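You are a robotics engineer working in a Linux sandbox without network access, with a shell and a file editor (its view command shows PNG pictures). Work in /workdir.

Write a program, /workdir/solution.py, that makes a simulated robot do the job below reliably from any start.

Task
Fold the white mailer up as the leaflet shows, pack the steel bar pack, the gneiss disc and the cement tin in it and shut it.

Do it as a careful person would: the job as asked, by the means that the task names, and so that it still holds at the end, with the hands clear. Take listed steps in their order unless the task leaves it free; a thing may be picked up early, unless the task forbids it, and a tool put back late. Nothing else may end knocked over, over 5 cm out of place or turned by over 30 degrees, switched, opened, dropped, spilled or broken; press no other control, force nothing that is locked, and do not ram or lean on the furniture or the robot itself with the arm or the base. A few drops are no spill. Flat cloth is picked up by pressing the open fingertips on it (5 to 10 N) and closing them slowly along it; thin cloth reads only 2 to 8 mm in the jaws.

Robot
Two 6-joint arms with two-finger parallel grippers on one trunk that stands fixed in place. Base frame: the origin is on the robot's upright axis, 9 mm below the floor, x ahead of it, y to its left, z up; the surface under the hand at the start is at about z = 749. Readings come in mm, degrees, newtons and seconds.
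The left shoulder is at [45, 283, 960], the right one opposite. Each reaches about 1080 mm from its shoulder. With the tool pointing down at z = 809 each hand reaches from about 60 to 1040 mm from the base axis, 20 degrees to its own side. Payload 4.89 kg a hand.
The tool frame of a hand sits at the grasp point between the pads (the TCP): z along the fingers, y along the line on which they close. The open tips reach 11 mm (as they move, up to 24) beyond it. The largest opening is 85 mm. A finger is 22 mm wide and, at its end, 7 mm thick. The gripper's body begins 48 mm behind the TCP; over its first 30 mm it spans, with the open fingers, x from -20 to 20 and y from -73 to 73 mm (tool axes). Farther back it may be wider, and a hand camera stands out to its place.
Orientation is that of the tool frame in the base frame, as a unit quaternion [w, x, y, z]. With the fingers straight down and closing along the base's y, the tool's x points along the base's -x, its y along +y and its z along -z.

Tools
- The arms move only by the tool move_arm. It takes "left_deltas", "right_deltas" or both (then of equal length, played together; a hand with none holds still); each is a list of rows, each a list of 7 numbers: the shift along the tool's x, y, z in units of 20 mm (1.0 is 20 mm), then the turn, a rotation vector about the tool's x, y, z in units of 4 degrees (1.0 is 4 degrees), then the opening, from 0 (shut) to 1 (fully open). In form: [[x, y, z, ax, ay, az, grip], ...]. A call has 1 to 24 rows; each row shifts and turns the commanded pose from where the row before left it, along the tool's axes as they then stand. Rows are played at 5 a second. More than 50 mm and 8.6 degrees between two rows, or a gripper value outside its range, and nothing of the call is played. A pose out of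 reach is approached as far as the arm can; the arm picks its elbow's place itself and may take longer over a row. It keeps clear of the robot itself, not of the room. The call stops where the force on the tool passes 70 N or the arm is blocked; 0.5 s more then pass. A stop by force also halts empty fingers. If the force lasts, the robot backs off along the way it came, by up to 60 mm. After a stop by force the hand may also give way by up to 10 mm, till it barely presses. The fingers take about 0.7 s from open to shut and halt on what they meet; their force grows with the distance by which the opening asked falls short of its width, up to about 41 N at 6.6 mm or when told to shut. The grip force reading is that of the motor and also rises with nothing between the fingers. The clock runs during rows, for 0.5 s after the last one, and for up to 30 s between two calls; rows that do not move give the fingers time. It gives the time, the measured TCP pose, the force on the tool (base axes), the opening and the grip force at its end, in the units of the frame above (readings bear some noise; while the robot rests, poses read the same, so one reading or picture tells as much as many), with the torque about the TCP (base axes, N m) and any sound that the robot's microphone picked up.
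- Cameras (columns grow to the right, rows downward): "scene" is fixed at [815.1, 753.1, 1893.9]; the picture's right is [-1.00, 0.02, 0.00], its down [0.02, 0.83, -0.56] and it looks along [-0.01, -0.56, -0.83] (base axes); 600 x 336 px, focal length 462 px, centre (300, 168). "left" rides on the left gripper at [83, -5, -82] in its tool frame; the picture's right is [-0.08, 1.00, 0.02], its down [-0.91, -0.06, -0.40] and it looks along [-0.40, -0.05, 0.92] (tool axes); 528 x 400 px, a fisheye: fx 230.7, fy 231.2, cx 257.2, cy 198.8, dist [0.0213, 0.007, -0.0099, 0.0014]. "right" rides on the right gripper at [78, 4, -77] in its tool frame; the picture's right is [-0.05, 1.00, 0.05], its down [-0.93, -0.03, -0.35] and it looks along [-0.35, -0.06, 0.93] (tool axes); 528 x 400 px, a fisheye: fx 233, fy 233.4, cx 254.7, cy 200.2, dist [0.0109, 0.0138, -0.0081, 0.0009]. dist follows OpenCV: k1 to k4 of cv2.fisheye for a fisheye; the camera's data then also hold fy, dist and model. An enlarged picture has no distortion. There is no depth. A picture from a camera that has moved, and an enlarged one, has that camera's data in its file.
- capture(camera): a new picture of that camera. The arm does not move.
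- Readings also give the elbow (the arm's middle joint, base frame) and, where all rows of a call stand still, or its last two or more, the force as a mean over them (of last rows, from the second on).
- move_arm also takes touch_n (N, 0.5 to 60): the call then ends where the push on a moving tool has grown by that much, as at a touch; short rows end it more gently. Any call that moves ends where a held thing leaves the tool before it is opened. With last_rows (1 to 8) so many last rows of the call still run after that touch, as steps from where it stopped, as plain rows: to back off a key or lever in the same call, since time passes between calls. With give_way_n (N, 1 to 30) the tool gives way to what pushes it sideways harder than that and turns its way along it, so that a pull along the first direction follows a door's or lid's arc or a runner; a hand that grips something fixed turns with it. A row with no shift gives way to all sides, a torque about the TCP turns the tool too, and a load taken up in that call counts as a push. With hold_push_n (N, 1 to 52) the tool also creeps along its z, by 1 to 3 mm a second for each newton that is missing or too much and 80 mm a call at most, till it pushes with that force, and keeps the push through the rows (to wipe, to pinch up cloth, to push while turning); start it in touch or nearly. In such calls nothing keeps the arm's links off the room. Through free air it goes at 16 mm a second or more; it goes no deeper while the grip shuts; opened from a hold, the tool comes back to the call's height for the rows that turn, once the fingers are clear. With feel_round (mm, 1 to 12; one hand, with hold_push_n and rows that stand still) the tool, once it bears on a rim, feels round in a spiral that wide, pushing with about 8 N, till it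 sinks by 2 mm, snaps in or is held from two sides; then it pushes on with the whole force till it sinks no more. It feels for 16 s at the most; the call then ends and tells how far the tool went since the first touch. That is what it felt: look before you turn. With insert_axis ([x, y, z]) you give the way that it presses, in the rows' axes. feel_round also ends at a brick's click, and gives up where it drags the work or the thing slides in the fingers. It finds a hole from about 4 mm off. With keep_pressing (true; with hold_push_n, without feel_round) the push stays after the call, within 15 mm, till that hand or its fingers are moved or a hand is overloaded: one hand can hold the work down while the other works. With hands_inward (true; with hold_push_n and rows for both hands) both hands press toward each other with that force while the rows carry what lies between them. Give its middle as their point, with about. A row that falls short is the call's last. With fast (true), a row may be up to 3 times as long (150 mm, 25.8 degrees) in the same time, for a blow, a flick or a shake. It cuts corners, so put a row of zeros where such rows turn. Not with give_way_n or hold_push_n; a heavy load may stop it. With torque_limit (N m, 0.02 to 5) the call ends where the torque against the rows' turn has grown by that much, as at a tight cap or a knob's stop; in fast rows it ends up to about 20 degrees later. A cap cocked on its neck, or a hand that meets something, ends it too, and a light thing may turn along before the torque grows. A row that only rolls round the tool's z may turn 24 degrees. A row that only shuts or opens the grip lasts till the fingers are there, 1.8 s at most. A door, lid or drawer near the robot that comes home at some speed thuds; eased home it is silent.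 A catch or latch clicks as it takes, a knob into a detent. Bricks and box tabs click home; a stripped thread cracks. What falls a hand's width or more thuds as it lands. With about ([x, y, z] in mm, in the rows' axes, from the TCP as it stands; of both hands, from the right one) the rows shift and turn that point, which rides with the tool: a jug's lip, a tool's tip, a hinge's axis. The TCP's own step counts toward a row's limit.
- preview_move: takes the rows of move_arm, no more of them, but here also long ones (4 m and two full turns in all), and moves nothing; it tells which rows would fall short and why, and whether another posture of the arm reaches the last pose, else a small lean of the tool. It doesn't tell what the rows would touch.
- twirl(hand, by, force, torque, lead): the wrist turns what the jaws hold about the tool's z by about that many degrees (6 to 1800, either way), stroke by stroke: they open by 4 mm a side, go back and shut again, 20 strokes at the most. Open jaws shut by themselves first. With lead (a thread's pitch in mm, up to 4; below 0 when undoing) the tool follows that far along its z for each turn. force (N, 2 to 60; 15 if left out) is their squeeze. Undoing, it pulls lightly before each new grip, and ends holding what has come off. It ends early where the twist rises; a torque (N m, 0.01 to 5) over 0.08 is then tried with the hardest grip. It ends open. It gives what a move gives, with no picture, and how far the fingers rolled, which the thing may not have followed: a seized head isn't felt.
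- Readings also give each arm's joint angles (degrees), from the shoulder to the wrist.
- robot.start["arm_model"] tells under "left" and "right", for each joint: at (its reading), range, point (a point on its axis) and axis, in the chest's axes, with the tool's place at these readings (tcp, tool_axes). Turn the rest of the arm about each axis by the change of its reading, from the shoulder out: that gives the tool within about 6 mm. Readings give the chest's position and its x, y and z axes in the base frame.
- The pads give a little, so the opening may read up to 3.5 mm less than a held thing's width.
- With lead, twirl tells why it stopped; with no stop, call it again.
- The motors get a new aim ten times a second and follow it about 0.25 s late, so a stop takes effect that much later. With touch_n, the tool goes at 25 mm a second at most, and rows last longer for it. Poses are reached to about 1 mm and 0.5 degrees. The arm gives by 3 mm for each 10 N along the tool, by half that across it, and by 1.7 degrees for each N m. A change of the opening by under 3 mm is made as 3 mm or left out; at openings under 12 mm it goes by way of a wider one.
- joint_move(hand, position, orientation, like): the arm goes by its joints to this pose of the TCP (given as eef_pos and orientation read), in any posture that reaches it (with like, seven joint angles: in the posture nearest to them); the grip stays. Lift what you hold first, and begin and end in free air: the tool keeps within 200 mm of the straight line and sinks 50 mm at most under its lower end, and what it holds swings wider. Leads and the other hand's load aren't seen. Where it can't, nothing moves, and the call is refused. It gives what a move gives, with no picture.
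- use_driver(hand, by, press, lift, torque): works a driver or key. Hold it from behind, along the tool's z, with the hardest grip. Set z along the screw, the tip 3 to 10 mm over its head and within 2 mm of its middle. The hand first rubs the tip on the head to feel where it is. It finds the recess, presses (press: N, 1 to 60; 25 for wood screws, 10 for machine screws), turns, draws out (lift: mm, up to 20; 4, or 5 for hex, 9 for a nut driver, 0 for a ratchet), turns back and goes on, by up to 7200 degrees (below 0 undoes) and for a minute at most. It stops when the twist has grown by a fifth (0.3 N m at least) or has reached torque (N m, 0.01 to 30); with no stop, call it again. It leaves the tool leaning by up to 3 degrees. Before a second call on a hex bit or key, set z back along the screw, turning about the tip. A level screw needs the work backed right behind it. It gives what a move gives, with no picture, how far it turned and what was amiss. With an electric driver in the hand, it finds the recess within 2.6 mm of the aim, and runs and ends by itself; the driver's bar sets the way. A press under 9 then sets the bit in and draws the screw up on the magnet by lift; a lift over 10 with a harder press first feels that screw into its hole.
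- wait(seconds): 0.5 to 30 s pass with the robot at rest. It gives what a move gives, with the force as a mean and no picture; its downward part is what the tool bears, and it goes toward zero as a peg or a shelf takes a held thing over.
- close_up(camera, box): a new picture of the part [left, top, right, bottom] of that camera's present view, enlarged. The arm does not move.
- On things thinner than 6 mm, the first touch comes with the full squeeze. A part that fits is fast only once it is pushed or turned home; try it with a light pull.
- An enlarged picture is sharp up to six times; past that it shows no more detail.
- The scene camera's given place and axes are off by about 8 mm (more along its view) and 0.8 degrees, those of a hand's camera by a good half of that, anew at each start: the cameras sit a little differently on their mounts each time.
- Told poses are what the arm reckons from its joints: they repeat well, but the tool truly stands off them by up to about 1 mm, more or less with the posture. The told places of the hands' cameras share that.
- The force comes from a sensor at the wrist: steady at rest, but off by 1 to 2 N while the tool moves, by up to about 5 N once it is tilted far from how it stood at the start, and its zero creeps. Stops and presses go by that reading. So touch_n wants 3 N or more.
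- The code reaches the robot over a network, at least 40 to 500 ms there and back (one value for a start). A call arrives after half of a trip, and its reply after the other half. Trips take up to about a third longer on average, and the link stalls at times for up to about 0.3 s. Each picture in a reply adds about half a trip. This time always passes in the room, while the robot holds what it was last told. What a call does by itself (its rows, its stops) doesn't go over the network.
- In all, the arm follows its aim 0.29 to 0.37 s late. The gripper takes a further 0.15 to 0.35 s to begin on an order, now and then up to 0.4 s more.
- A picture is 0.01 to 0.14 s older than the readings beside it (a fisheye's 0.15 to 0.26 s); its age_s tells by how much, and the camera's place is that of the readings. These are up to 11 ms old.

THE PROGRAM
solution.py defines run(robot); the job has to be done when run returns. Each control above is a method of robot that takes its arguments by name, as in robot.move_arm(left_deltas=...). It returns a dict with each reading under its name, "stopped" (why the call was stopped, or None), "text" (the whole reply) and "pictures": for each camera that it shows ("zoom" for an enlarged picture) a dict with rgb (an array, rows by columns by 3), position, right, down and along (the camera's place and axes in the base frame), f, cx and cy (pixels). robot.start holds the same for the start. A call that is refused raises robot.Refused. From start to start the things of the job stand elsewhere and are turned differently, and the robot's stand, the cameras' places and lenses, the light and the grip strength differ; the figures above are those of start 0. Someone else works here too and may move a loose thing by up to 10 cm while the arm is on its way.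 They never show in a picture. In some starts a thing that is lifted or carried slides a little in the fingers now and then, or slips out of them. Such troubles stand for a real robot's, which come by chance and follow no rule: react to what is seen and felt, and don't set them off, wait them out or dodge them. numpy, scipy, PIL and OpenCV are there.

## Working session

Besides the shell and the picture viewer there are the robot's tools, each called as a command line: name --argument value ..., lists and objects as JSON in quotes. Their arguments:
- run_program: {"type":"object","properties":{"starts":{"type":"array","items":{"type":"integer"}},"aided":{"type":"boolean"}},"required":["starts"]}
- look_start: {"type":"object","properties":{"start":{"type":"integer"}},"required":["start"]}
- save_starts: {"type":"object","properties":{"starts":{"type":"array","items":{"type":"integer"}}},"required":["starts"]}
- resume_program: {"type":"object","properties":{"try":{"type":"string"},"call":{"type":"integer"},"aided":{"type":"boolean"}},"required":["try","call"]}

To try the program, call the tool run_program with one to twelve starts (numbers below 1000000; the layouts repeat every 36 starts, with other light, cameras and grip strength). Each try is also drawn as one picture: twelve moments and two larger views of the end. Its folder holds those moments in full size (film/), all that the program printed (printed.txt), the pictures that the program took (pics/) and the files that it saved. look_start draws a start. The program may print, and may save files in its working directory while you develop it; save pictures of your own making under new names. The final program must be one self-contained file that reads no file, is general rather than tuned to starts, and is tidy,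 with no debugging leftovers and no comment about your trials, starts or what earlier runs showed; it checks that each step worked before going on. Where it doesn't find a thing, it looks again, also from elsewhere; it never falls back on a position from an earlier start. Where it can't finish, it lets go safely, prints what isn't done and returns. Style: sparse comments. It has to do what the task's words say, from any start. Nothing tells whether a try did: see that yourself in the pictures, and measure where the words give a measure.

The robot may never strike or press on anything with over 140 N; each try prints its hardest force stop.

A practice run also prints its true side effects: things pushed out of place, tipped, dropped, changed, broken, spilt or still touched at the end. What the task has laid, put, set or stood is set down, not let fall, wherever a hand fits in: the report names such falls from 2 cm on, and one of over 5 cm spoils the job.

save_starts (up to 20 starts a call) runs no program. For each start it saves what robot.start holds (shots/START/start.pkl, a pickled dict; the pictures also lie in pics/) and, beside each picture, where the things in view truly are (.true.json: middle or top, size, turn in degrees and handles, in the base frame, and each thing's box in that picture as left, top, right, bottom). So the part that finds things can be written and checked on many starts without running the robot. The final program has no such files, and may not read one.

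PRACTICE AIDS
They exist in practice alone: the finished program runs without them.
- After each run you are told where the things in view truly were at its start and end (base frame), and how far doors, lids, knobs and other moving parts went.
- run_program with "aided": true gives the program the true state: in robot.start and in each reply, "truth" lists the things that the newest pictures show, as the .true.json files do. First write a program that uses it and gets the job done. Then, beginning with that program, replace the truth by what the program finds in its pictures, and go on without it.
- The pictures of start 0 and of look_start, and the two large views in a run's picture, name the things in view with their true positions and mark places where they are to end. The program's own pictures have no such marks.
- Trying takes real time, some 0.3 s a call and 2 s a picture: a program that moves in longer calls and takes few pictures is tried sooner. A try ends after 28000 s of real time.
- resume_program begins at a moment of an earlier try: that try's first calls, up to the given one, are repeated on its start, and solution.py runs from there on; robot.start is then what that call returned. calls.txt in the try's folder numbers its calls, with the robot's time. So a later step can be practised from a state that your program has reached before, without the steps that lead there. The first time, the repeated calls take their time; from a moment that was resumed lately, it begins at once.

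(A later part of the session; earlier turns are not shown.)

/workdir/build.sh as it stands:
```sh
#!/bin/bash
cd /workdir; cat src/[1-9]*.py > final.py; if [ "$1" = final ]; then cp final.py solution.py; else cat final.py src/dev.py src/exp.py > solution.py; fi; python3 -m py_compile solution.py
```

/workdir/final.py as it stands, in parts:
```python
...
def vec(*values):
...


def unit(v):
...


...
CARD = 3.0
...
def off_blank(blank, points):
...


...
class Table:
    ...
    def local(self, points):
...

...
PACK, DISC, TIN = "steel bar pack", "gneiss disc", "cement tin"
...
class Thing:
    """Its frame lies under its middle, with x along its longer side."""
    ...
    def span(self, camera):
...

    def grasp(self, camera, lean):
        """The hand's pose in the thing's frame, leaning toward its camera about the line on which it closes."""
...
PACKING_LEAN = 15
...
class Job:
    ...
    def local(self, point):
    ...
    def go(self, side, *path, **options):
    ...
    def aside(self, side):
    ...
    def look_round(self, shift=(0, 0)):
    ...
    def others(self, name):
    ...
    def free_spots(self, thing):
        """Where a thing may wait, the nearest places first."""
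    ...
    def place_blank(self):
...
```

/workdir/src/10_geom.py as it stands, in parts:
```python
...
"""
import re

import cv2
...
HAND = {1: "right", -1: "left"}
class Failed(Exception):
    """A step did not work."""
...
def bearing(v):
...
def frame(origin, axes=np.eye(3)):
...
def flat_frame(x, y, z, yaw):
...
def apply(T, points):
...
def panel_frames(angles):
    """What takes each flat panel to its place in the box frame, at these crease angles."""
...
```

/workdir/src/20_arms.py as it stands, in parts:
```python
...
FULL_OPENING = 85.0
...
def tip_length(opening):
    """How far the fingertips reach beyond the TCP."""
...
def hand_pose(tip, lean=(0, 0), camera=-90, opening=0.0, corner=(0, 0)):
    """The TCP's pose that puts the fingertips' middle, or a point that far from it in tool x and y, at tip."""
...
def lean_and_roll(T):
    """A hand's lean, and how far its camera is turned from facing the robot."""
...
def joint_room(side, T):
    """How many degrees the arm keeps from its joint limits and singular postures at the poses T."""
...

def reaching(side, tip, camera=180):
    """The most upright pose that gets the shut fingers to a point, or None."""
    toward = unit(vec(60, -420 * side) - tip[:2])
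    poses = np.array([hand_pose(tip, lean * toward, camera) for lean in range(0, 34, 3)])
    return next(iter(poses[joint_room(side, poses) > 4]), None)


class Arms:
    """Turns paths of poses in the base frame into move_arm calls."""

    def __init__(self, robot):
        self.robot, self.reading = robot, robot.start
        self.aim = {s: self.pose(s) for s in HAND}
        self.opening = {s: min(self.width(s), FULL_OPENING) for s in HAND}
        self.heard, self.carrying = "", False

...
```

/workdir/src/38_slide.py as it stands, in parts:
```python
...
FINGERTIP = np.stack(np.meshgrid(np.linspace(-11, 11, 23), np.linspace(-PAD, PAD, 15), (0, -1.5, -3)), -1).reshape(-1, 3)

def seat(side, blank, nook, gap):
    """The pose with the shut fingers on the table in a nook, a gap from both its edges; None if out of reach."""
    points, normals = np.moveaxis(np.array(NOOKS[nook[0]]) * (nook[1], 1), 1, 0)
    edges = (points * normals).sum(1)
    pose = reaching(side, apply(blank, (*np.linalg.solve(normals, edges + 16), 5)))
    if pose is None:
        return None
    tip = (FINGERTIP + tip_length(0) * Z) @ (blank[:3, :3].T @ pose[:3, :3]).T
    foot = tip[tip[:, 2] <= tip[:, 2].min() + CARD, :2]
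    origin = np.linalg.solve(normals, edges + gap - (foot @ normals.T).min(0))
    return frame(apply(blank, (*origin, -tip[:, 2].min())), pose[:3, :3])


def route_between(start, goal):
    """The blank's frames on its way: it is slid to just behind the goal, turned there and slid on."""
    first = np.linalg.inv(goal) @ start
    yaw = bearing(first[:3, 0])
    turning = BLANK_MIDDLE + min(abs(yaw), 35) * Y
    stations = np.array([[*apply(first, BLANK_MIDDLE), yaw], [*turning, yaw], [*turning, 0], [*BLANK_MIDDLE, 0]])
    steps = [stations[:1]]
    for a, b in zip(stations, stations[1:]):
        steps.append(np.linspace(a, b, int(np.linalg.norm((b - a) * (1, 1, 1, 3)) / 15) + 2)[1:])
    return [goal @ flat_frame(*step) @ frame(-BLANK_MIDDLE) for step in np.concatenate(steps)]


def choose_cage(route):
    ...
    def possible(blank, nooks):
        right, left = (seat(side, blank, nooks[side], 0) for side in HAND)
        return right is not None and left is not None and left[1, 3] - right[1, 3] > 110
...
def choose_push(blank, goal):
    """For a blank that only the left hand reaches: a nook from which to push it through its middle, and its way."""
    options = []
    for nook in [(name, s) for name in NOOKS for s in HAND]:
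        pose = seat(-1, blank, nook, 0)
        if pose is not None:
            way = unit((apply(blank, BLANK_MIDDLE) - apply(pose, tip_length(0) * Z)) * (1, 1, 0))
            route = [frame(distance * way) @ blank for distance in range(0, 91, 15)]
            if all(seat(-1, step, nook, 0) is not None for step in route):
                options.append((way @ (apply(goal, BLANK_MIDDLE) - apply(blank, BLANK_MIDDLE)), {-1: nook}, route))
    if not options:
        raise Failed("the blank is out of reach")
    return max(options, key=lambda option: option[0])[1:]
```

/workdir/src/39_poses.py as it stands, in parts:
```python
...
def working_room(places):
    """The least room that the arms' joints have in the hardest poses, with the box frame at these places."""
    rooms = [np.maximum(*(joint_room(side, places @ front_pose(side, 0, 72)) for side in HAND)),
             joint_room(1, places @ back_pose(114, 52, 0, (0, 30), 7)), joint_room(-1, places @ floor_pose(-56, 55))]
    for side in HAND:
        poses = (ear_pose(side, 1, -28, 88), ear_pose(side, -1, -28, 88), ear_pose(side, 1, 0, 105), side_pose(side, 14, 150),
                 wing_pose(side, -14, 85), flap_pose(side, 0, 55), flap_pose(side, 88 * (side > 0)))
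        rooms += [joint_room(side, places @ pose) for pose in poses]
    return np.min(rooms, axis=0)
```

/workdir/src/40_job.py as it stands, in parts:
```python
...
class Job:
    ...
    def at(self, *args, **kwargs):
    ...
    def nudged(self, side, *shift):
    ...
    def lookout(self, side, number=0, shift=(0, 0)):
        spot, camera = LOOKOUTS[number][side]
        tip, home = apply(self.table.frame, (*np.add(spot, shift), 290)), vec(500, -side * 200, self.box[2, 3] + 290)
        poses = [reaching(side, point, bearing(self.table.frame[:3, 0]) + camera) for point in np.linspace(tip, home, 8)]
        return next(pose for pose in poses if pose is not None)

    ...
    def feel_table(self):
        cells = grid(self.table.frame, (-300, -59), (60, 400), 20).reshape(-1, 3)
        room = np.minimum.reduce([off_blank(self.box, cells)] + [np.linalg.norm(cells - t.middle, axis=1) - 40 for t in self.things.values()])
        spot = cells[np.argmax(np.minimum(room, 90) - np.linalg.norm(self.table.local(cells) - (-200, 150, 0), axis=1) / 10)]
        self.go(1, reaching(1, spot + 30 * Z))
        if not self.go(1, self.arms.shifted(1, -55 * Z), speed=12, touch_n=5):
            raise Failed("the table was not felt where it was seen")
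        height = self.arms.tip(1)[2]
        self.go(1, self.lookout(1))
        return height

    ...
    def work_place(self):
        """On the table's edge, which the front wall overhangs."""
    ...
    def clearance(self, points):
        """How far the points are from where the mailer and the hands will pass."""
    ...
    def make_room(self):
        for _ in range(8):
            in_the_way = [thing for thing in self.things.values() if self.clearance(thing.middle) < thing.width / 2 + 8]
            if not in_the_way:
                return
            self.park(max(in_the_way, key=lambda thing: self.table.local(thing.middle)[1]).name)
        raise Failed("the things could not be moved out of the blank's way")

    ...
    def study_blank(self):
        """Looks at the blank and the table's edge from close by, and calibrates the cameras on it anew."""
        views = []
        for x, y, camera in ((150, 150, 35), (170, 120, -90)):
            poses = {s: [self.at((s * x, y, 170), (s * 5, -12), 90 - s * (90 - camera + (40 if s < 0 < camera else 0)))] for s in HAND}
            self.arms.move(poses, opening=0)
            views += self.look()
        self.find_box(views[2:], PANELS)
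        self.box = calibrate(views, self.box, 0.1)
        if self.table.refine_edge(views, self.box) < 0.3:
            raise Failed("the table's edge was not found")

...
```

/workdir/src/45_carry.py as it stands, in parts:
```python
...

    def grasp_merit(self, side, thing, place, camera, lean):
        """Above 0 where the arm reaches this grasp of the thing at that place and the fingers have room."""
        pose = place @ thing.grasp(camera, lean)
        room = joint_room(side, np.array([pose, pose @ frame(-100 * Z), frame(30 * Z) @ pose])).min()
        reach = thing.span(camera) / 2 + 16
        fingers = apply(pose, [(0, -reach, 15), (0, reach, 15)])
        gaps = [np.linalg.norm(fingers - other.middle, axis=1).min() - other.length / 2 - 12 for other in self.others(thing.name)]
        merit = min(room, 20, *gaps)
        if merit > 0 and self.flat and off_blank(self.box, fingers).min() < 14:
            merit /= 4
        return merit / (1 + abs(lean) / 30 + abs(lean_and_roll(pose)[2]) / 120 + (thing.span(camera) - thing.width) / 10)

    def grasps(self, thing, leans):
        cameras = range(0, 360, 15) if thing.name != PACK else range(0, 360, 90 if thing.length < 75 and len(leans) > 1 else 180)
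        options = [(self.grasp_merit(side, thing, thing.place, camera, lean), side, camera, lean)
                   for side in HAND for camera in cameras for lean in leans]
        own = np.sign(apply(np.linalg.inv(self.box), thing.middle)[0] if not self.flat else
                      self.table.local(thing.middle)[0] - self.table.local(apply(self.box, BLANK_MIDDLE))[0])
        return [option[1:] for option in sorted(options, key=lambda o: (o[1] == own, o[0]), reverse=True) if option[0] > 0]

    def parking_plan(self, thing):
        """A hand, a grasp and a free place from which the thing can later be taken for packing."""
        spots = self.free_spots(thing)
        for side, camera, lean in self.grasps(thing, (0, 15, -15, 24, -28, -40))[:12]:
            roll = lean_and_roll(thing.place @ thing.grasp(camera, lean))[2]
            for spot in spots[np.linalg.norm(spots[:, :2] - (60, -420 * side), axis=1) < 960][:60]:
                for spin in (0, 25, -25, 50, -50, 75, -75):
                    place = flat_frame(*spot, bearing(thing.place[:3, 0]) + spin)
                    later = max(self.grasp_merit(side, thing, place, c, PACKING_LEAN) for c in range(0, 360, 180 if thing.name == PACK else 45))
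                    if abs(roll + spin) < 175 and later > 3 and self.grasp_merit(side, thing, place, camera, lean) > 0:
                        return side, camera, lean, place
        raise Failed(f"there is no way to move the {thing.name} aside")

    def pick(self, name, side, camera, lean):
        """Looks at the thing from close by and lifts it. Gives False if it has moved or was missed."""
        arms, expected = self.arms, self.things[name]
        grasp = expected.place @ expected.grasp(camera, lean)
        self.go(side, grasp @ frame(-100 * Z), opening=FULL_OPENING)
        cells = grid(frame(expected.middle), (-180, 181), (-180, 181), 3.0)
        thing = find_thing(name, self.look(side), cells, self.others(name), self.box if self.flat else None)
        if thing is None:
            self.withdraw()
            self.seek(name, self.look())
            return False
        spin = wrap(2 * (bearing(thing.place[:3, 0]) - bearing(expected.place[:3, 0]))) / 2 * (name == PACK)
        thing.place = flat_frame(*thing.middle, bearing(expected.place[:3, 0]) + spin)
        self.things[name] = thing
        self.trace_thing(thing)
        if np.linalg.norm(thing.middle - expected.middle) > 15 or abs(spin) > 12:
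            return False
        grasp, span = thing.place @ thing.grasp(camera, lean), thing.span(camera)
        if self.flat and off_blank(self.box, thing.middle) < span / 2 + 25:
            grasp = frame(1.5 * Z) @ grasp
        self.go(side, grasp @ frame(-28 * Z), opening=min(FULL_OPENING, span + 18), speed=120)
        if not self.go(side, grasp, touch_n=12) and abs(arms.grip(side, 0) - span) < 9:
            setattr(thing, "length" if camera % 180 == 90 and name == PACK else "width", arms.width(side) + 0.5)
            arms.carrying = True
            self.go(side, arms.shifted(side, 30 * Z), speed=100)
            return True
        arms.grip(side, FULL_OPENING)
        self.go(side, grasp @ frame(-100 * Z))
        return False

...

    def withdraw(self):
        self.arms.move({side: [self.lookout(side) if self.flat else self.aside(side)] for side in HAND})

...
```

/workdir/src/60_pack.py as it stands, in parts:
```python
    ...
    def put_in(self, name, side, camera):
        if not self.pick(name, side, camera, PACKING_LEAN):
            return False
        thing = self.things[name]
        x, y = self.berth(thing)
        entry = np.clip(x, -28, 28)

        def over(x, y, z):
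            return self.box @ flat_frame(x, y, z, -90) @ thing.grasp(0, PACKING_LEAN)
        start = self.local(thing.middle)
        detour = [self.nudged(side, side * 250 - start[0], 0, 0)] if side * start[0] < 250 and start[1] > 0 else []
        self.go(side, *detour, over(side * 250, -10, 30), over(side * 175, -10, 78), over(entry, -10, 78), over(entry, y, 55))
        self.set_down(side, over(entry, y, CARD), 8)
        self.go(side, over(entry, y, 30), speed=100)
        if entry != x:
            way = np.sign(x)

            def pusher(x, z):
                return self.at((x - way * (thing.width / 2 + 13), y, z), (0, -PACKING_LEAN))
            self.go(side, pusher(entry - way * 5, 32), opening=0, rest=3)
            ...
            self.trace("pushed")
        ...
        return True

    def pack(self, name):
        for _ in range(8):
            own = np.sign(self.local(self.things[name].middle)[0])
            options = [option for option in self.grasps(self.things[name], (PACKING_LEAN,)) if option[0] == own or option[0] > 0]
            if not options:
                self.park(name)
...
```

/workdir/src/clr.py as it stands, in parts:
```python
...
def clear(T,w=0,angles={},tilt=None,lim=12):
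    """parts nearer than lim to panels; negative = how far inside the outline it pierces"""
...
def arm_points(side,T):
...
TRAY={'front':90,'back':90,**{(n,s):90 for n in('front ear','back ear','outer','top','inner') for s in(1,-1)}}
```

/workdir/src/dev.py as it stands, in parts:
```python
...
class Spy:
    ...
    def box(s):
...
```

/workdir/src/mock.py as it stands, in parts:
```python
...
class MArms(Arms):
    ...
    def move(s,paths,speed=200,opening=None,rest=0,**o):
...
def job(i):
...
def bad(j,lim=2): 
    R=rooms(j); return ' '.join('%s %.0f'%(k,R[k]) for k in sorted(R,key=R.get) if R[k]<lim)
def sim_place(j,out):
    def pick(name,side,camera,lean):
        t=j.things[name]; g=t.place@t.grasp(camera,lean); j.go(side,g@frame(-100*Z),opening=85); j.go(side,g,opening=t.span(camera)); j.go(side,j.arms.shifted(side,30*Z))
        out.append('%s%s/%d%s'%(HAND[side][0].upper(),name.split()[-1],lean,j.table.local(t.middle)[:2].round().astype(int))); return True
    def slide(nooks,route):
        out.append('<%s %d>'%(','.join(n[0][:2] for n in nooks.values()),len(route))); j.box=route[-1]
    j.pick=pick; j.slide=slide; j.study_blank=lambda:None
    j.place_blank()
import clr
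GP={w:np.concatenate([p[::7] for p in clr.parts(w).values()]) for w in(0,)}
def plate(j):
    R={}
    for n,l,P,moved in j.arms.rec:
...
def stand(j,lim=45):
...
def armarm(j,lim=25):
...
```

```bash
cd /workdir && python3 - <<'E'
p='/workdir/src/45_carry.py'; s=open(p).read()
a=s.index("    def grasp_merit"); b=s.index("    def pick(")
s=s[:a]+'''    def grasp_merit(self, side, thing, place, camera, lean):
        """Above 0 where the arm reaches this grasp of the thing at that place and the fingers have room."""
        pose = place @ thing.grasp(camera, lean)
        room = joint_room(side, np.array([pose, pose @ frame(-100 * Z), frame(30 * Z) @ pose])).min()
        reach = thing.span(camera) / 2 + 16
        fingers = apply(pose, [(0, -reach, 15), (0, reach, 15)])
        gaps = [np.linalg.norm(fingers - other.middle, axis=1).min() - other.length / 2 - 12 for other in self.others(thing.name)]
        merit = min(room, 20, 300 - side * place[1, 3], *gaps)
        if merit > 0 and self.flat and off_blank(self.box, fingers).min() < 14:
            merit /= 4
        return merit / (1 + abs(lean) / 30 + abs(lean_and_roll(pose)[2]) / 120 + (thing.span(camera) - thing.width) / 10)

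    def side_of(self, point):
        return 1 if self.table.local(point)[0] > self.station else -1

    def grasps(self, thing, sides, leans):
        """The hand, the camera's bearing and the lean of each possible grasp, the best first."""
        cameras = range(0, 360, 15) if thing.name != PACK else range(0, 360, 90 if thing.length < 75 and len(leans) > 1 else 180)
        options = [(side == self.side_of(thing.middle), self.grasp_merit(side, thing, thing.place, camera, lean), side, camera, lean)
                   for side in sides for camera in cameras for lean in leans]
        return [option[2:] for option in sorted(options, reverse=True) if option[1] > 0]

    def parking_options(self, thing):
        spots = self.free_spots(thing)
        for leans in ((0, 15, -15), (24, -28), (-40, -40)):
            for hand in (self.side_of(thing.middle), -self.side_of(thing.middle)):
                near = spots[np.linalg.norm(spots[:, :2] - (60, -420 * hand), axis=1) < 800 + 5 * abs(leans[1])][:50]
                for side, camera, lean in self.grasps(thing, [hand], leans)[:10]:
                    roll = lean_and_roll(thing.place @ thing.grasp(camera, lean))[2]
                    for spot, spin in itertools.product(near, (0, 25, -25, 50, -50, 75, -75)):
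                        place = flat_frame(*spot, bearing(thing.place[:3, 0]) + spin)
                        if abs(roll + spin) < 175 and self.grasp_merit(side, thing, place, camera, lean) > 0:
                            yield side, camera, lean, place

    def parking_plan(self, thing):
        """A hand, a grasp and a free place; if there is one, a place from which the thing can be taken for packing."""
        first = None
        for option in itertools.islice(self.parking_options(thing), 400):
            place, first = option[-1], first or option
            cameras = range(0, 360, 180 if thing.name == PACK else 45)
            if max(self.grasp_merit(self.side_of(place[:3, 3]), thing, place, camera, PACKING_LEAN) for camera in cameras) > 3:
                return option
        if first is None:
            raise Failed(f"there is no way to move the {thing.name} aside")
        return first

'''+s[b:]
s=s.replace("        self.go(side, grasp @ frame(-100 * Z), opening=FULL_OPENING)\n","        arms.move({side: [grasp @ frame(-100 * Z)], -side: [self.resting(-side)]}, opening=FULL_OPENING)\n")
s=s.replace("    def withdraw(self):",'''    def resting(self, side):
        return hand_pose((420, -side * 580, self.box[2, 3] + 250), camera=180) if self.flat else self.aside(side)

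    def withdraw(self):''')
open(p,'w').write(s)
p='/workdir/src/10_geom.py'; s=open(p).read()
s=s.replace("import re\n","import itertools\nimport re\n")
open(p,'w').write(s)
p='/workdir/src/60_pack.py'; s=open(p).read()
s=s.replace('''            own = np.sign(self.local(self.things[name].middle)[0])
            options = [option for option in self.grasps(self.things[name], (PACKING_LEAN,)) if option[0] == own or option[0] > 0]
''','''            options = self.grasps(self.things[name], [self.side_of(self.things[name].middle)], [PACKING_LEAN])
''')
open(p,'w').write(s)
p='/workdir/src/20_arms.py'; s=open(p).read()
s=s.replace('''                done += int(re.search(r"\\d+|$", stopped).group() or 1)
''','''                done += int(re.search(r"\\d+|$", stopped).group() or 1)
        if any(np.linalg.norm((self.aim[s] - self.pose(s))[:3, 3]) > 25 for s in paths):
            raise Failed("a hand did not get where it was sent")
''')
open(p,'w').write(s)
p='/workdir/src/mock.py'; s=open(p).read()
a=s.index("def sim_place"); b=s.index("import clr")
s=s[:a]+'''def sim_place(j,out):
    final.find_thing=lambda name,*a: copy.deepcopy(j.things[name]); final.calibrate=lambda v,T,h:T
    j.table.refine_edge=lambda *a:1; j.look=lambda *a:[]; j.find_box=lambda *a:0
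    def pick(name,side,camera,lean):
        t=j.things[name]; out.append('%s%s/%d%s'%(HAND[side][0].upper(),name.split()[-1],lean,j.table.local(t.middle)[:2].round().astype(int)))
        j.arms.grip=lambda s,o: j.arms.opening.update({s:t.span(camera)}) or t.span(camera)
        r=Job.pick(j,name,side,camera,lean); del j.arms.grip; return r
    def slide(nooks,route):
        out.append('<%s %d>'%(','.join(n[0][:2] for n in nooks.values()),len(route))); Job.slide(j,nooks,route)
    j.pick=pick; j.slide=slide
    j.look_round(); j.place_blank()
'''+s[b:]
s+='''def tray(j,first,lim=15):
    R={}; F=panel_frames(clr.TRAY); inv=np.linalg.inv(j.box)
    def d(p):
        q=apply(inv,p); return min(np.linalg.norm(np.maximum(abs(q-c)-h,0),axis=1).min() for c,h in(((0,66,150),(92,8,91)),((0,66,125),(145,8,45)),((100,0,33),(5,63,33)),((-100,0,33),(5,63,33)),((0,-62,32),(100,2,32))))
    for f,l,P,moved in j.arms.rec[first:]:
        for h in moved:
            for T in P[h]:
                m=min([d(apply(T,GP[0][::2]))]+[d(np.linspace(a,b,12))-r for a,b,r in clr.arm_points(h,T).values()])
                k='%s:%d%s'%(f[:9],l,HAND[h][0]); R[k]=min(R.get(k,99),m)
    return ' '.join('%s/tray %.0f'%(k,R[k]) for k in sorted(R,key=R.get) if R[k]<lim)
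'''
open(p,'w').write(s)
E
./build.sh; cat > /tmp/m2.py <<'E'
import sys,time; sys.path[:0]=['/workdir/src']
from mock import *
for i in (map(int,sys.argv[1:]) if sys.argv[1:] else range(36)):
    j=job(i); out=[]; t0=time.time(); k=999
    try:
        sim_place(j,out); out.append('|'); j.flat=False; j.withdraw(); k=len(j.arms.rec)
        for n in (PACK,DISC,TIN): j.pack(n)
    except Failed as e: out.append('FAILED '+str(e))
    print(i,' '.join(out),'%.0fs'%(time.time()-t0),'##',bad(j,0),plate(j),stand(j,25),armarm(j),tray(j,k,5))
E
python3 /tmp/m2.py
```

```text
0 Rdisc/0[-309  251] Rtin/0[-332   81] <wi,wi 9> | Lpack/-28[-844  310] Lpack/15[-800  240] Rdisc/15[-200  260] Rtin/15[-200   80] 0s ## slide:944l/far -12 slide:947l/far -5    put_in:1270r/tray -8
1 Rtin/0[-482  367] Ldisc/15[-913  171] <wi,wi 8> | Rpack/15[-186  196] Ldisc/15[-960   80] Rtin/15[-260  340] 0s ##     set_down:1074r/tray -28 set_down:1077r/tray -28 put_in:1270r/tray -20 set_down:1071r/tray -16 put_in:1263r/tray -12
2 Rpack/0[-234  267] Ltin/0[-277  191] <fl,fr 36> <wi,wi 15> | Rpack/15[-80 540] Ldisc/15[-892  228] Ltin/15[-760  380] 0s ##     
3 Rdisc/0[-310   97] Ltin/0[-860   73] <wi,wi 5> | Rpack/15[-196   84] Rdisc/15[-220  200] Ltin/15[-940   80] 0s ##     set_down:1074r/tray -28 set_down:1077r/tray -28 put_in:1270r/tray -18 set_down:1071r/tray -16 put_in:1263r/tray -13 put_in:1269r/tray 4
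4 Rpack/0[-301  167] <wi,wi 11> | Rpack/15[-220  180] Rdisc/15[-167   73] Ltin/15[-985  211] 0s ##     set_down:1074r/tray -21 set_down:1077r/tray -21 set_down:1071r/tray -13 put_in:1270r/tray -12 put_in:1263r/tray -10
5 Rpack/0[-209  358] Rdisc/0[-274   78] <wi,fr 18> | Rpack/15[-140  360] Rdisc/15[-140   80] Ltin/15[-1008    66] 0s ##     set_down:1077r/tray -23 set_down:1074r/tray -23 set_down:1071r/tray -14 put_in:1270r/tray -12 put_in:1263r/tray -11
6 <wi,wi 10> | Lpack/-28[-960  160] Lpack/15[-940  160] Rdisc/15[-205  106] Rtin/15[-237  323] 0s ## slide:944l/far -14 slide:947l/far -7    put_in:1270r/tray -17 set_down:1074r/tray 2 set_down:1077r/tray 2 put_in:1269r/tray 4
7 Ldisc/0[-255  178] Ltin/0[-322   62] <wi,wi 32> | Lpack/15[-915  152] Rdisc/15[-220  480] Ltin/15[-840  260] 0s ## slide:954r/far -17 slide:955r/far -17 slide:950r/far -7 slide:947r/far -7    pick:1043r/tray 2
8 Rtin/0[-202  152] <wi,wi 11> | Rpack/15[-123  255] Ldisc/15[-931  157] Rtin/15[-160  140] 0s ##     set_down:1074r/tray -26 set_down:1077r/tray -26 put_in:1270r/tray -19 set_down:1071r/tray -14 put_in:1263r/tray -11
9 Rpack/0[-321  112] Rtin/0[-239   56] <wi,wi 16> | Rpack/15[-160  140] Ldisc/15[-962  182] Rtin/15[-80  60] 0s ## slide:944r/far -4    set_down:1074r/tray -21 set_down:1077r/tray -21 set_down:1071r/tray -13 put_in:1270r/tray -12 put_in:1263r/tray -10
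10 Rtin/0[-212   90] Rdisc/0[-341   67] <wi,wi 9> | Lpack/15[-1006   143] Rdisc/15[-160  220] Rtin/15[-160  100] 0s ##     put_in:1270r/tray -6
11 Rdisc/0[-380  114] Rpack/0[-278  113] <wi,fr 23> | Rpack/15[-200   80] Rdisc/15[-200  200] Ltin/15[-956   89] 0s ## slide:944l/far -7 slide:947l/far -3    set_down:1077r/tray -25 set_down:1074r/tray -25 put_in:1270r/tray -16 set_down:1071r/tray -15 put_in:1263r/tray -12
12 Rpack/0[-319  272] Rdisc/0[-254   82] <wi,wi 11> | Rpack/15[-120  280] Rdisc/15[-120   80] Ltin/-40[-850  270] Ltin/15[-800  220] 0s ##     set_down:1074r/tray -28 set_down:1077r/tray -28 put_in:1270r/tray -20 set_down:1071r/tray -16 put_in:1263r/tray -13 put_in:1269r/tray 5
13 Rpack/0[-275  301] Rtin/0[-223  128] <wi,wi 5> | Rpack/15[-200  300] Ldisc/15[-900  191] Rtin/15[-200  120] 0s ##     set_down:1077r/tray -23 set_down:1074r/tray -23 put_in:1270r/tray -15 set_down:1071r/tray -14 put_in:1263r/tray -11
14 Rtin/0[-289  192] Rdisc/0[-343   68] <wi,wi 24> | Lpack/15[-867   58] Rdisc/15[-100  320] Rtin/15[-100  200] 0s ## slide:959l/far -18 study_bla:967l/far -17    put_in:1270r/tray -14 put_in:1269r/tray 4
15 Rpack/0[-165  211] Ldisc/0[-301   82] <wi,wi 28> | Rpack/15[-80 520] Ldisc/15[-820  260] Ltin/15[-911   98] 0s ##     
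16 Rtin/0[-356   71] <wi,wi 7> | Lpack/15[-984  131] Rdisc/15[-249  280] Rtin/15[-240   80] 0s ##     put_in:1270r/tray -8
17 Rpack/0[-343  250] Rdisc/0[-285   55] <wi,wi 11> | Rpack/15[-200  260] Rdisc/15[-200   60] Ltin/-40[-1023   283] Ltin/15[-980  220] 0s ##     set_down:1074r/tray -26 set_down:1077r/tray -26 put_in:1270r/tray -18 set_down:1071r/tray -16 put_in:1263r/tray -12
18 Rtin/0[-281  103] <wi,wi 12> | Lpack/15[-911  210] Rdisc/15[-136  106] Rtin/15[-140  220] 0s ##     put_in:1270r/tray -8
19 Rtin/0[-297  224] Rdisc/0[-382   54] <wi,wi 15> | Lpack/15[-951   92] Rdisc/15[-220   60] Rtin/15[-220  220] 0s ##     put_in:1270r/tray -8
20 Rdisc/0[-317  256] <wi,fr 15> | Lpack/24[-852  287] Lpack/15[-840  240] Rdisc/15[-220  280] Rtin/15[-245  169] 0s ##     park:1108l/tray -35 park:1105l/tray -31 set_down:1071l/tray -31 set_down:1074l/tray -31 set_down:1077l/tray -31 put_in:1270r/tray -17 pick:1060l/tray -15 pick:1059l/tray -12 pick:1063l/tray -7 set_down:1074r/tray -6 set_down:1077r/tray -6 set_down:1071r/tray -0 pick:1043l/tray 0 put_in:1263r/tray 2
21 Rdisc/0[-290  282] Rpack/0[-284   64] <wi,wi 21> | Rpack/15[-140   60] Rdisc/15[-140  280] Ltin/15[-948   48] 0s ##     set_down:1077r/tray -25 set_down:1074r/tray -25 put_in:1270r/tray -17 set_down:1071r/tray -15 put_in:1263r/tray -12
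22 Rtin/0[-276   86] <wi,wi 9> | Lpack/24[-825  306] Lpack/15[-820  240] Rdisc/15[-226  171] Rtin/15[-220   60] 0s ##     pick:1059l/tray -23 pick:1060l/tray -20 pick:1063l/tray -20 park:1105l/tray -9 put_in:1270r/tray -8 pick:1043l/tray 0 set_down:1071l/tray 0 park:1108l/tray 0
23 Rpack/0[-288  289] Rtin/0[-255   67] <wi,wi 11> | Rpack/15[-220  280] Ldisc/15[-956  233] Rtin/15[-220   60] 0s ## slide:944l/far -0    set_down:1077r/tray -22 set_down:1074r/tray -22 put_in:1270r/tray -16 set_down:1071r/tray -14 put_in:1263r/tray -11
24 Rpack/0[-304  140] <wi,wi 8> | Rpack/15[-200  160] Ldisc/15[-923  143] Rtin/15[-181   46] 0s ## slide:944l/far -2    set_down:1074r/tray -27 set_down:1077r/tray -27 put_in:1270r/tray -19 set_down:1071r/tray -15 put_in:1263r/tray -11
25 Rtin/0[-361  345] Rdisc/0[-309  185] <wi,wi 15> | Lpack/15[-892  158] Rdisc/15[-140  180] Rtin/15[-280  540] 0s ##     put_in:1270r/tray -8
26 Rpack/0[-321  278] <wi,wi 10> | Rpack/15[-180  300] Rdisc/15[-190  187] Ltin/15[-962  135] 0s ##     set_down:1074r/tray -21 set_down:1077r/tray -21 put_in:1270r/tray -13 set_down:1071r/tray -13 put_in:1263r/tray -10
27 Lpack/0[-366   53] Ldisc/0[-499   40] <fr,wi 46> | Lpack/15[-760   60] Ldisc/15[-860  100] Ltin/15[-960  182] 0s ## slide:954r/far -1    
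28 Rtin/0[-210  169] Lpack/0[-270   78] <wi,wi 25> | Lpack/15[-260  500] Ldisc/15[-871  255] Rtin/15[-60 540] 0s ##   put_in:1261l/stand 4  pick:1043l/tray 0
29 Lpack/0[-241  298] Ltin/0[-363  274] <wi,wi 27> | Lpack/15[-240  480] Ldisc/15[-862  328] Ltin/15[-720  340] 0s ##   put_in:1261l/stand 19  
30 Rtin/0[-135  135] Ldisc/0[-250   77] <fr,fl 44> <wi,wi 20> | Lpack/15[-972   82] Ldisc/15[-820   80] Rtin/15[-100  540] 0s ## slide:944r/far -8 slide:947r/far -2    
31 Rtin/0[-400  198] Rpack/0[-348   81] <wi,wi 21> | Rpack/15[-120   80] Ldisc/15[-947   85] Rtin/15[-120  200] 0s ##     set_down:1074r/tray -21 set_down:1077r/tray -21 set_down:1071r/tray -13 put_in:1270r/tray -10 put_in:1263r/tray -10
32 Rpack/0[-397  258] Rdisc/0[-290  120] <wi,wi 10> | Rpack/15[-200  260] Rdisc/15[-200  120] Ltin/15[-932   67] 0s ##     set_down:1077r/tray -23 set_down:1074r/tray -23 set_down:1071r/tray -14 put_in:1270r/tray -13 put_in:1263r/tray -11
33 Rdisc/0[-205  283] Rtin/0[-246  117] <wi,wi 9> | Lpack/15[-899  102] Rdisc/15[-160  280] Rtin/15[-160  120] 0s ##     put_in:1270r/tray -18 set_down:1074r/tray -4 set_down:1077r/tray -4 set_down:1071r/tray 2 put_in:1263r/tray 4 put_in:1269r/tray 5
34 Rdisc/0[-285  194] Rpack/0[-202  176] <wi,wi 6> | Rpack/15[-160  160] Rdisc/15[-160  280] Ltin/24[-969  166] Ltin/15[-940  120] 0s ## slide:944l/far -3    set_down:1074r/tray -28 set_down:1077r/tray -28 put_in:1270r/tray -20 set_down:1071r/tray -16 put_in:1263r/tray -13 put_in:1269r/tray 5
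35 Ltin/0[-288  199] Rdisc/0[-199  138] <fr,wi 38> | Lpack/15[-919  151] Rdisc/15[-80 540] Ltin/15[-280  500] 0s ##   put_in:1261l/stand 3  
```

```bash
cd /workdir && python3 - <<'E'
p='/workdir/src/20_arms.py'; s=open(p).read()
a=s.index("def reaching"); b=s.index("class Arms")
s=s[:a]+'''def leanings(side, tip, camera=180):
    """Poses with the shut fingers at a point, leaning more and more toward the shoulder."""
    toward = unit(vec(60, -420 * side) - tip[:2])
    return (hand_pose(tip, lean * toward, camera) for lean in range(0, 37, 3))


def first_in_reach(side, poses):
    return next((pose for pose in poses if joint_room(side, pose) > 8), None)


'''+s[b:]
open(p,'w').write(s)
p='/workdir/src/38_slide.py'; s=open(p).read()
a=s.index("    pose = reaching("); b=s.index("def route_between")
s=s[:a]+'''
    def seated(pose):
        tip = (FINGERTIP + tip_length(0) * Z) @ (blank[:3, :3].T @ pose[:3, :3]).T
        foot = tip[tip[:, 2] <= tip[:, 2].min() + CARD, :2]
        origin = np.linalg.solve(normals, edges + gap - (foot @ normals.T).min(0))
        return frame(apply(blank, (*origin, -tip[:, 2].min())), pose[:3, :3])
    return first_in_reach(side, map(seated, leanings(side, apply(blank, (*np.linalg.solve(normals, edges + 12), 0)))))


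'''+s[b:]
s=s.replace('''def seat(side, blank, nook, gap):
    """The pose with the shut fingers on the table in a nook, a gap from both its edges; None if out of reach."""''','''def seat(side, blank, nook, gap=0):
    """The pose with the shut fingers on the table in a nook, a gap from both its edges; None if out of reach."""''')
s=s.replace("edges + gap - (foot","edges - (foot")
s=s.replace("    return first_in_reach(side, map(seated, leanings(side, apply(blank, (*np.linalg.solve(normals, edges + 12), 0)))))\n",
"    pose = first_in_reach(side, map(seated, leanings(side, apply(blank, (*np.linalg.solve(normals, edges + 12), 0)))))\n    return None if pose is None else frame(blank[:3, :2] @ np.linalg.solve(normals, (gap, gap))) @ pose\n")
s=s.replace(", 0) for side in HAND)",") for side in HAND)").replace("seat(-1, blank, nook, 0)","seat(-1, blank, nook)").replace("seat(-1, step, nook, 0)","seat(-1, step, nook)")
open(p,'w').write(s)
p='/workdir/src/40_job.py'; s=open(p).read()
s=s.replace('''        poses = [reaching(side, point, bearing(self.table.frame[:3, 0]) + camera) for point in np.linspace(tip, home, 8)]
        return next(pose for pose in poses if pose is not None)''','''        camera += bearing(self.table.frame[:3, 0])
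        return first_in_reach(side, (pose for point in np.linspace(tip, home, 8) for pose in leanings(side, point, camera)))''')
s=s.replace("reaching(1, spot + 30 * Z)","first_in_reach(1, leanings(1, spot + 30 * Z))")
s=s.replace('''            in_the_way = [thing for thing in self.things.values() if self.clearance(thing.middle) < thing.width / 2 + 8]
''','''            in_the_way = [thing for thing in self.things.values() if self.clearance(thing.middle) < thing.width / 2 + 8]
''')
s=s.replace("(s * 5, -12)","(s * 3, -16)")
open(p,'w').write(s)
p='/workdir/src/39_poses.py'; s=open(p).read()
s+='''

def off_tray(pose):
    """How far the gripper and its camera stay from the folded tray and its upright lid."""
    balls = vec((0, 35, 5, 12), (0, -35, 5, 12), (0, 50, -50, 25), (0, -50, -50, 25), (83, 0, -82, 28), (-8, 0, -100, 48), (0, 0, -180, 45))
    centres = apply(pose, balls[:, :3])
    return min((np.linalg.norm(np.maximum(abs(centres - middle) - half, 0), axis=1) - balls[:, 3]).min()
               for middle, half in (((0, 0, 0), (105, 64, 66)), ((0, 63, 150), (145, 6, 91))))
'''
open(p,'w').write(s)
p='/workdir/src/45_carry.py'; s=open(p).read()
s=s.replace("def grasp_merit(self, side, thing, place, camera, lean):","def grasp_merit(self, side, thing, place, camera, lean, later=False):")
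s=s.replace('''        if merit > 0 and self.flat and off_blank(self.box, fingers).min() < 14:
''','''        if later or not self.flat:
            merit = min(merit, off_tray(np.linalg.inv(self.work_place() if self.flat else self.box) @ pose) - 4)
        elif merit > 0 and off_blank(self.box, fingers).min() < 14:
''')
s=s.replace("camera, PACKING_LEAN) for camera in cameras)","camera, PACKING_LEAN, True) for camera in cameras)")
open(p,'w').write(s)
p='/workdir/src/60_pack.py'; s=open(p).read()
a=s.index("        entry = np.clip"); b=s.index("        self.set_down")
s=s[:a]+'''        entry, heading = (side * 28, -90) if name == PACK else (min(x, 28), side * 15 - 90)

        def over(x, y, z):
            return self.box @ flat_frame(x, y, z, heading) @ thing.grasp(0, PACKING_LEAN)
        start = self.local(thing.middle)
        detour = [self.nudged(side, side * 250 - start[0], min(200 - start[1], 0), 0)] if side * start[0] < 250 and start[1] > 0 else []
        self.go(side, *detour, over(side * 250, -10, 30), over(side * 175, -10, 78), over(entry, -10, 78), over(entry, y, 55))
'''+s[b:]
s=s.replace('''                return self.at((x - way * (thing.width / 2 + 13), y, z), (0, -PACKING_LEAN))''','''                x -= way * (thing.width / 2 + 13)
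                return self.at((x, y, z), (np.interp(x, (-20, 68), (18, -12)) * (side > 0), -PACKING_LEAN))''')
open(p,'w').write(s)
E
./build.sh; sed -i 's/((0,66,150),(92,8,91))/((0,64,150),(84,5,91))/' src/mock.py; python3 /tmp/m2.py | sed 's/.*|//' | cat -n | sed 's/[LR][a-z]*\/15\[[^]]*\]//g'; cat > /tmp/c.py <<'E'
import sys; sys.path[:0]=['/workdir/src']
from clr import *
for w in (50,58):
  t=Thing(DISC,None,w,w)
  for h in (-90,-75,-105):
    for x,y in ((28,w/2-48),(16,55-w/2)):
        print(w,h,x,y,clear(flat_frame(x,y,3,h)@t.grasp(0,15),w+8,TRAY,lim=5))
for x in (71,50,20,-22): print(x,clear(hand_pose((x,4,9),(np.interp(x,(-20,68),(18,-12)),-15)),0,TRAY,lim=8))
E
python3 /tmp/c.py
```

```text
     1	 Lpack/-28[-844  310]    0s ## slide:956l/far -12 slide:959l/far -5    set_down:1088r/tray 2 set_down:1091r/tray 2
     2	    0s ##     set_down:1091r/tray 4 put_in:1277r/tray 4 set_down:1088r/tray 4 set_down:1085r/tray 4 put_in:1285r/tray 5 put_in:1275r/tray 5
     3	    0s ##     
     4	    0s ##     set_down:1091l/tray 4 put_in:1277l/tray 4 set_down:1088l/tray 4 set_down:1085l/tray 4 set_down:1088r/tray 4 set_down:1091r/tray 4 put_in:1275l/tray 5
     5	    0s ##     set_down:1088r/tray 2 set_down:1091r/tray 2
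     6	    0s ##     set_down:1091l/tray 4 put_in:1277l/tray 4 set_down:1088l/tray 4 set_down:1085l/tray 4 set_down:1088r/tray 4 set_down:1091r/tray 4 put_in:1285r/tray 4 put_in:1275l/tray 5
     7	 Lpack/-28[-960  160]    0s ## slide:956l/far -14 slide:959l/far -7    set_down:1088r/tray 2 set_down:1091r/tray 2
     8	    0s ##     pick:1057r/tray 2 set_down:1088r/tray 2 set_down:1091r/tray 2 set_down:1091l/tray 4 put_in:1277l/tray 4 set_down:1088l/tray 4 set_down:1085l/tray 4
     9	    0s ##     
    10	    0s ##     
    11	    0s ##     set_down:1091r/tray 3 put_in:1277r/tray 3 set_down:1088r/tray 3 set_down:1085r/tray 3 put_in:1275r/tray 4
    12	    0s ##     set_down:1088r/tray 2 set_down:1091r/tray 2 set_down:1091l/tray 4 put_in:1277l/tray 4 set_down:1088l/tray 4 set_down:1085l/tray 4 put_in:1275l/tray 5
    13	   Ltin/-40[-850  270]  0s ##     set_down:1088r/tray 2 set_down:1091r/tray 2 set_down:1091l/tray 3 put_in:1277l/tray 3 set_down:1088l/tray 3 set_down:1085l/tray 3 put_in:1275l/tray 4
    14	    0s ##     
    15	    0s ## slide:971l/far -18 study_bla:979l/far -16    set_down:1088r/tray 3 set_down:1091r/tray 3 put_in:1277r/tray 5 set_down:1085r/tray 5
    16	    0s ##     set_down:1091l/tray 4 put_in:1277l/tray 4 set_down:1088l/tray 4 set_down:1085l/tray 4
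    17	    0s ##     set_down:1088r/tray 4 set_down:1091r/tray 4
    18	   Ltin/-40[-1023   283]  0s ## slide:956l/far -13 slide:959l/far -9 slide:962l/far -6 slide:966l/far -1    set_down:1088r/tray 2 set_down:1091r/tray 2 put_in:1277l/tray 3 set_down:1091l/tray 3 set_down:1088l/tray 3 set_down:1085l/tray 3 put_in:1275l/tray 4
    19	    0s ##     set_down:1088r/tray 1 set_down:1091r/tray 1
    20	    0s ##     set_down:1088r/tray 2 set_down:1091r/tray 2 put_in:1277r/tray 3 set_down:1085r/tray 3 put_in:1275r/tray 4
    21	 Lpack/24[-852  287]    0s ##     park:1122l/tray -30 park:1119l/tray -24 set_down:1085l/tray -24 set_down:1088l/tray -24 set_down:1091l/tray -24 pick:1074l/tray -15 pick:1073l/tray -6 pick:1077l/tray -0 pick:1057l/tray 0 set_down:1088r/tray 1 set_down:1091r/tray 1 put_in:1277r/tray 5 set_down:1085r/tray 5
    22	    0s ##     set_down:1088r/tray 1 set_down:1091r/tray 1 set_down:1091l/tray 5 put_in:1277l/tray 5 set_down:1088l/tray 5 set_down:1085l/tray 5
    23	 Lpack/24[-825  306]    0s ##     park:1122l/tray -27 set_down:1085l/tray -24 set_down:1088l/tray -24 set_down:1091l/tray -24 park:1119l/tray -23 pick:1073l/tray -16 pick:1074l/tray -12 pick:1077l/tray -12 pick:1057l/tray 0 put_in:1275l/tray 0 set_down:1088r/tray 2 set_down:1091r/tray 2 put_in:1277r/tray 4 set_down:1085r/tray 4
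    24	    0s ## slide:956l/far -0    
    25	    0s ## slide:956l/far -22 slide:959l/far -15 slide:962l/far -6 slide:966l/far -1    put_in:1285r/tray 4
    26	    0s ##     set_down:1088r/tray 1 set_down:1091r/tray 1
    27	    0s ##     set_down:1088r/tray 3 set_down:1091r/tray 3
    28	    0s ##     
    29	    0s ##     pick:1057l/tray 0 put_in:1277r/tray 3 set_down:1091r/tray 3 set_down:1088r/tray 3 set_down:1085r/tray 3 put_in:1275r/tray 4
    30	    0s ##     
    31	    0s ##     
    32	    0s ##     set_down:1091r/tray 3 put_in:1277r/tray 3 set_down:1088r/tray 3 set_down:1085r/tray 3 put_in:1275r/tray 4 put_in:1285r/tray 5
    33	    0s ## slide:956l/far -4 slide:959l/far -3 slide:962l/far -3    set_down:1088r/tray 2 set_down:1091r/tray 2 set_down:1091l/tray 4 put_in:1277l/tray 4 set_down:1088l/tray 4 set_down:1085l/tray 4 put_in:1285r/tray 5
    34	    0s ## slide:956l/far -9 slide:959l/far -5 slide:962l/far -2    set_down:1088r/tray 3 set_down:1091r/tray 3
    35	   Ltin/24[-969  166]  0s ## slide:956l/far -3    set_down:1088r/tray 1 set_down:1091r/tray 1
    36	    0s ##     set_down:1088r/tray 3 set_down:1091r/tray 3
50 -90 28 -23.0 pad+1/floor 4, link+1/front 3, pad-1/floor 4, link-1/front 3
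50 -90 16 30.0 pad+1/floor 4, pad-1/floor 4, conn/lid 2
50 -75 28 -23.0 pad+1/floor 4, link+1/front -12, pad-1/floor 4, link-1/front 5, link-1/front ear+1 3, link-1/top+1 0, link-1/inner+1 -7
50 -75 16 30.0 pad+1/floor 4, pad-1/floor 4, conn/lid -57, cam/front 5
50 -105 28 -23.0 pad+1/floor 4, link+1/front 5, pad-1/floor 4, link-1/front -21
50 -105 16 30.0 pad+1/floor 4, pad-1/floor 4, conn/lid -57, cam/front 5
58 -90 28 -19.0 pad+1/floor 4, pad-1/floor 4, link-1/top+1 4, link-1/inner+1 3
58 -90 16 26.0 pad+1/floor 4, pad-1/floor 4
58 -75 28 -19.0 pad+1/floor 4, link+1/front -14, pad-1/floor 4, link-1/front ear+1 0, link-1/outer+1 3, link-1/top+1 -2, link-1/inner+1 -12
58 -75 16 26.0 pad+1/floor 4, pad-1/floor 4, conn/lid 3, cam/front 4
58 -105 28 -19.0 pad+1/floor 4, pad-1/floor 4, link-1/front -18, link-1/top+1 5, link-1/inner+1 4
58 -105 16 26.0 pad+1/floor 4, pad-1/floor 4, conn/lid 3, cam/front 4
71 pad+1/floor 2, bak+1/floor 7, pad-1/floor 3, link-1/front ear+1 5, link-1/outer+1 6, link-1/top+1 0, link-1/inner+1 0
50 pad+1/floor 2, pad-1/floor 3
20 pad+1/floor 3, pad-1/floor 3
-22 pad+1/floor 3, pad-1/floor 1, bak-1/floor 6
```

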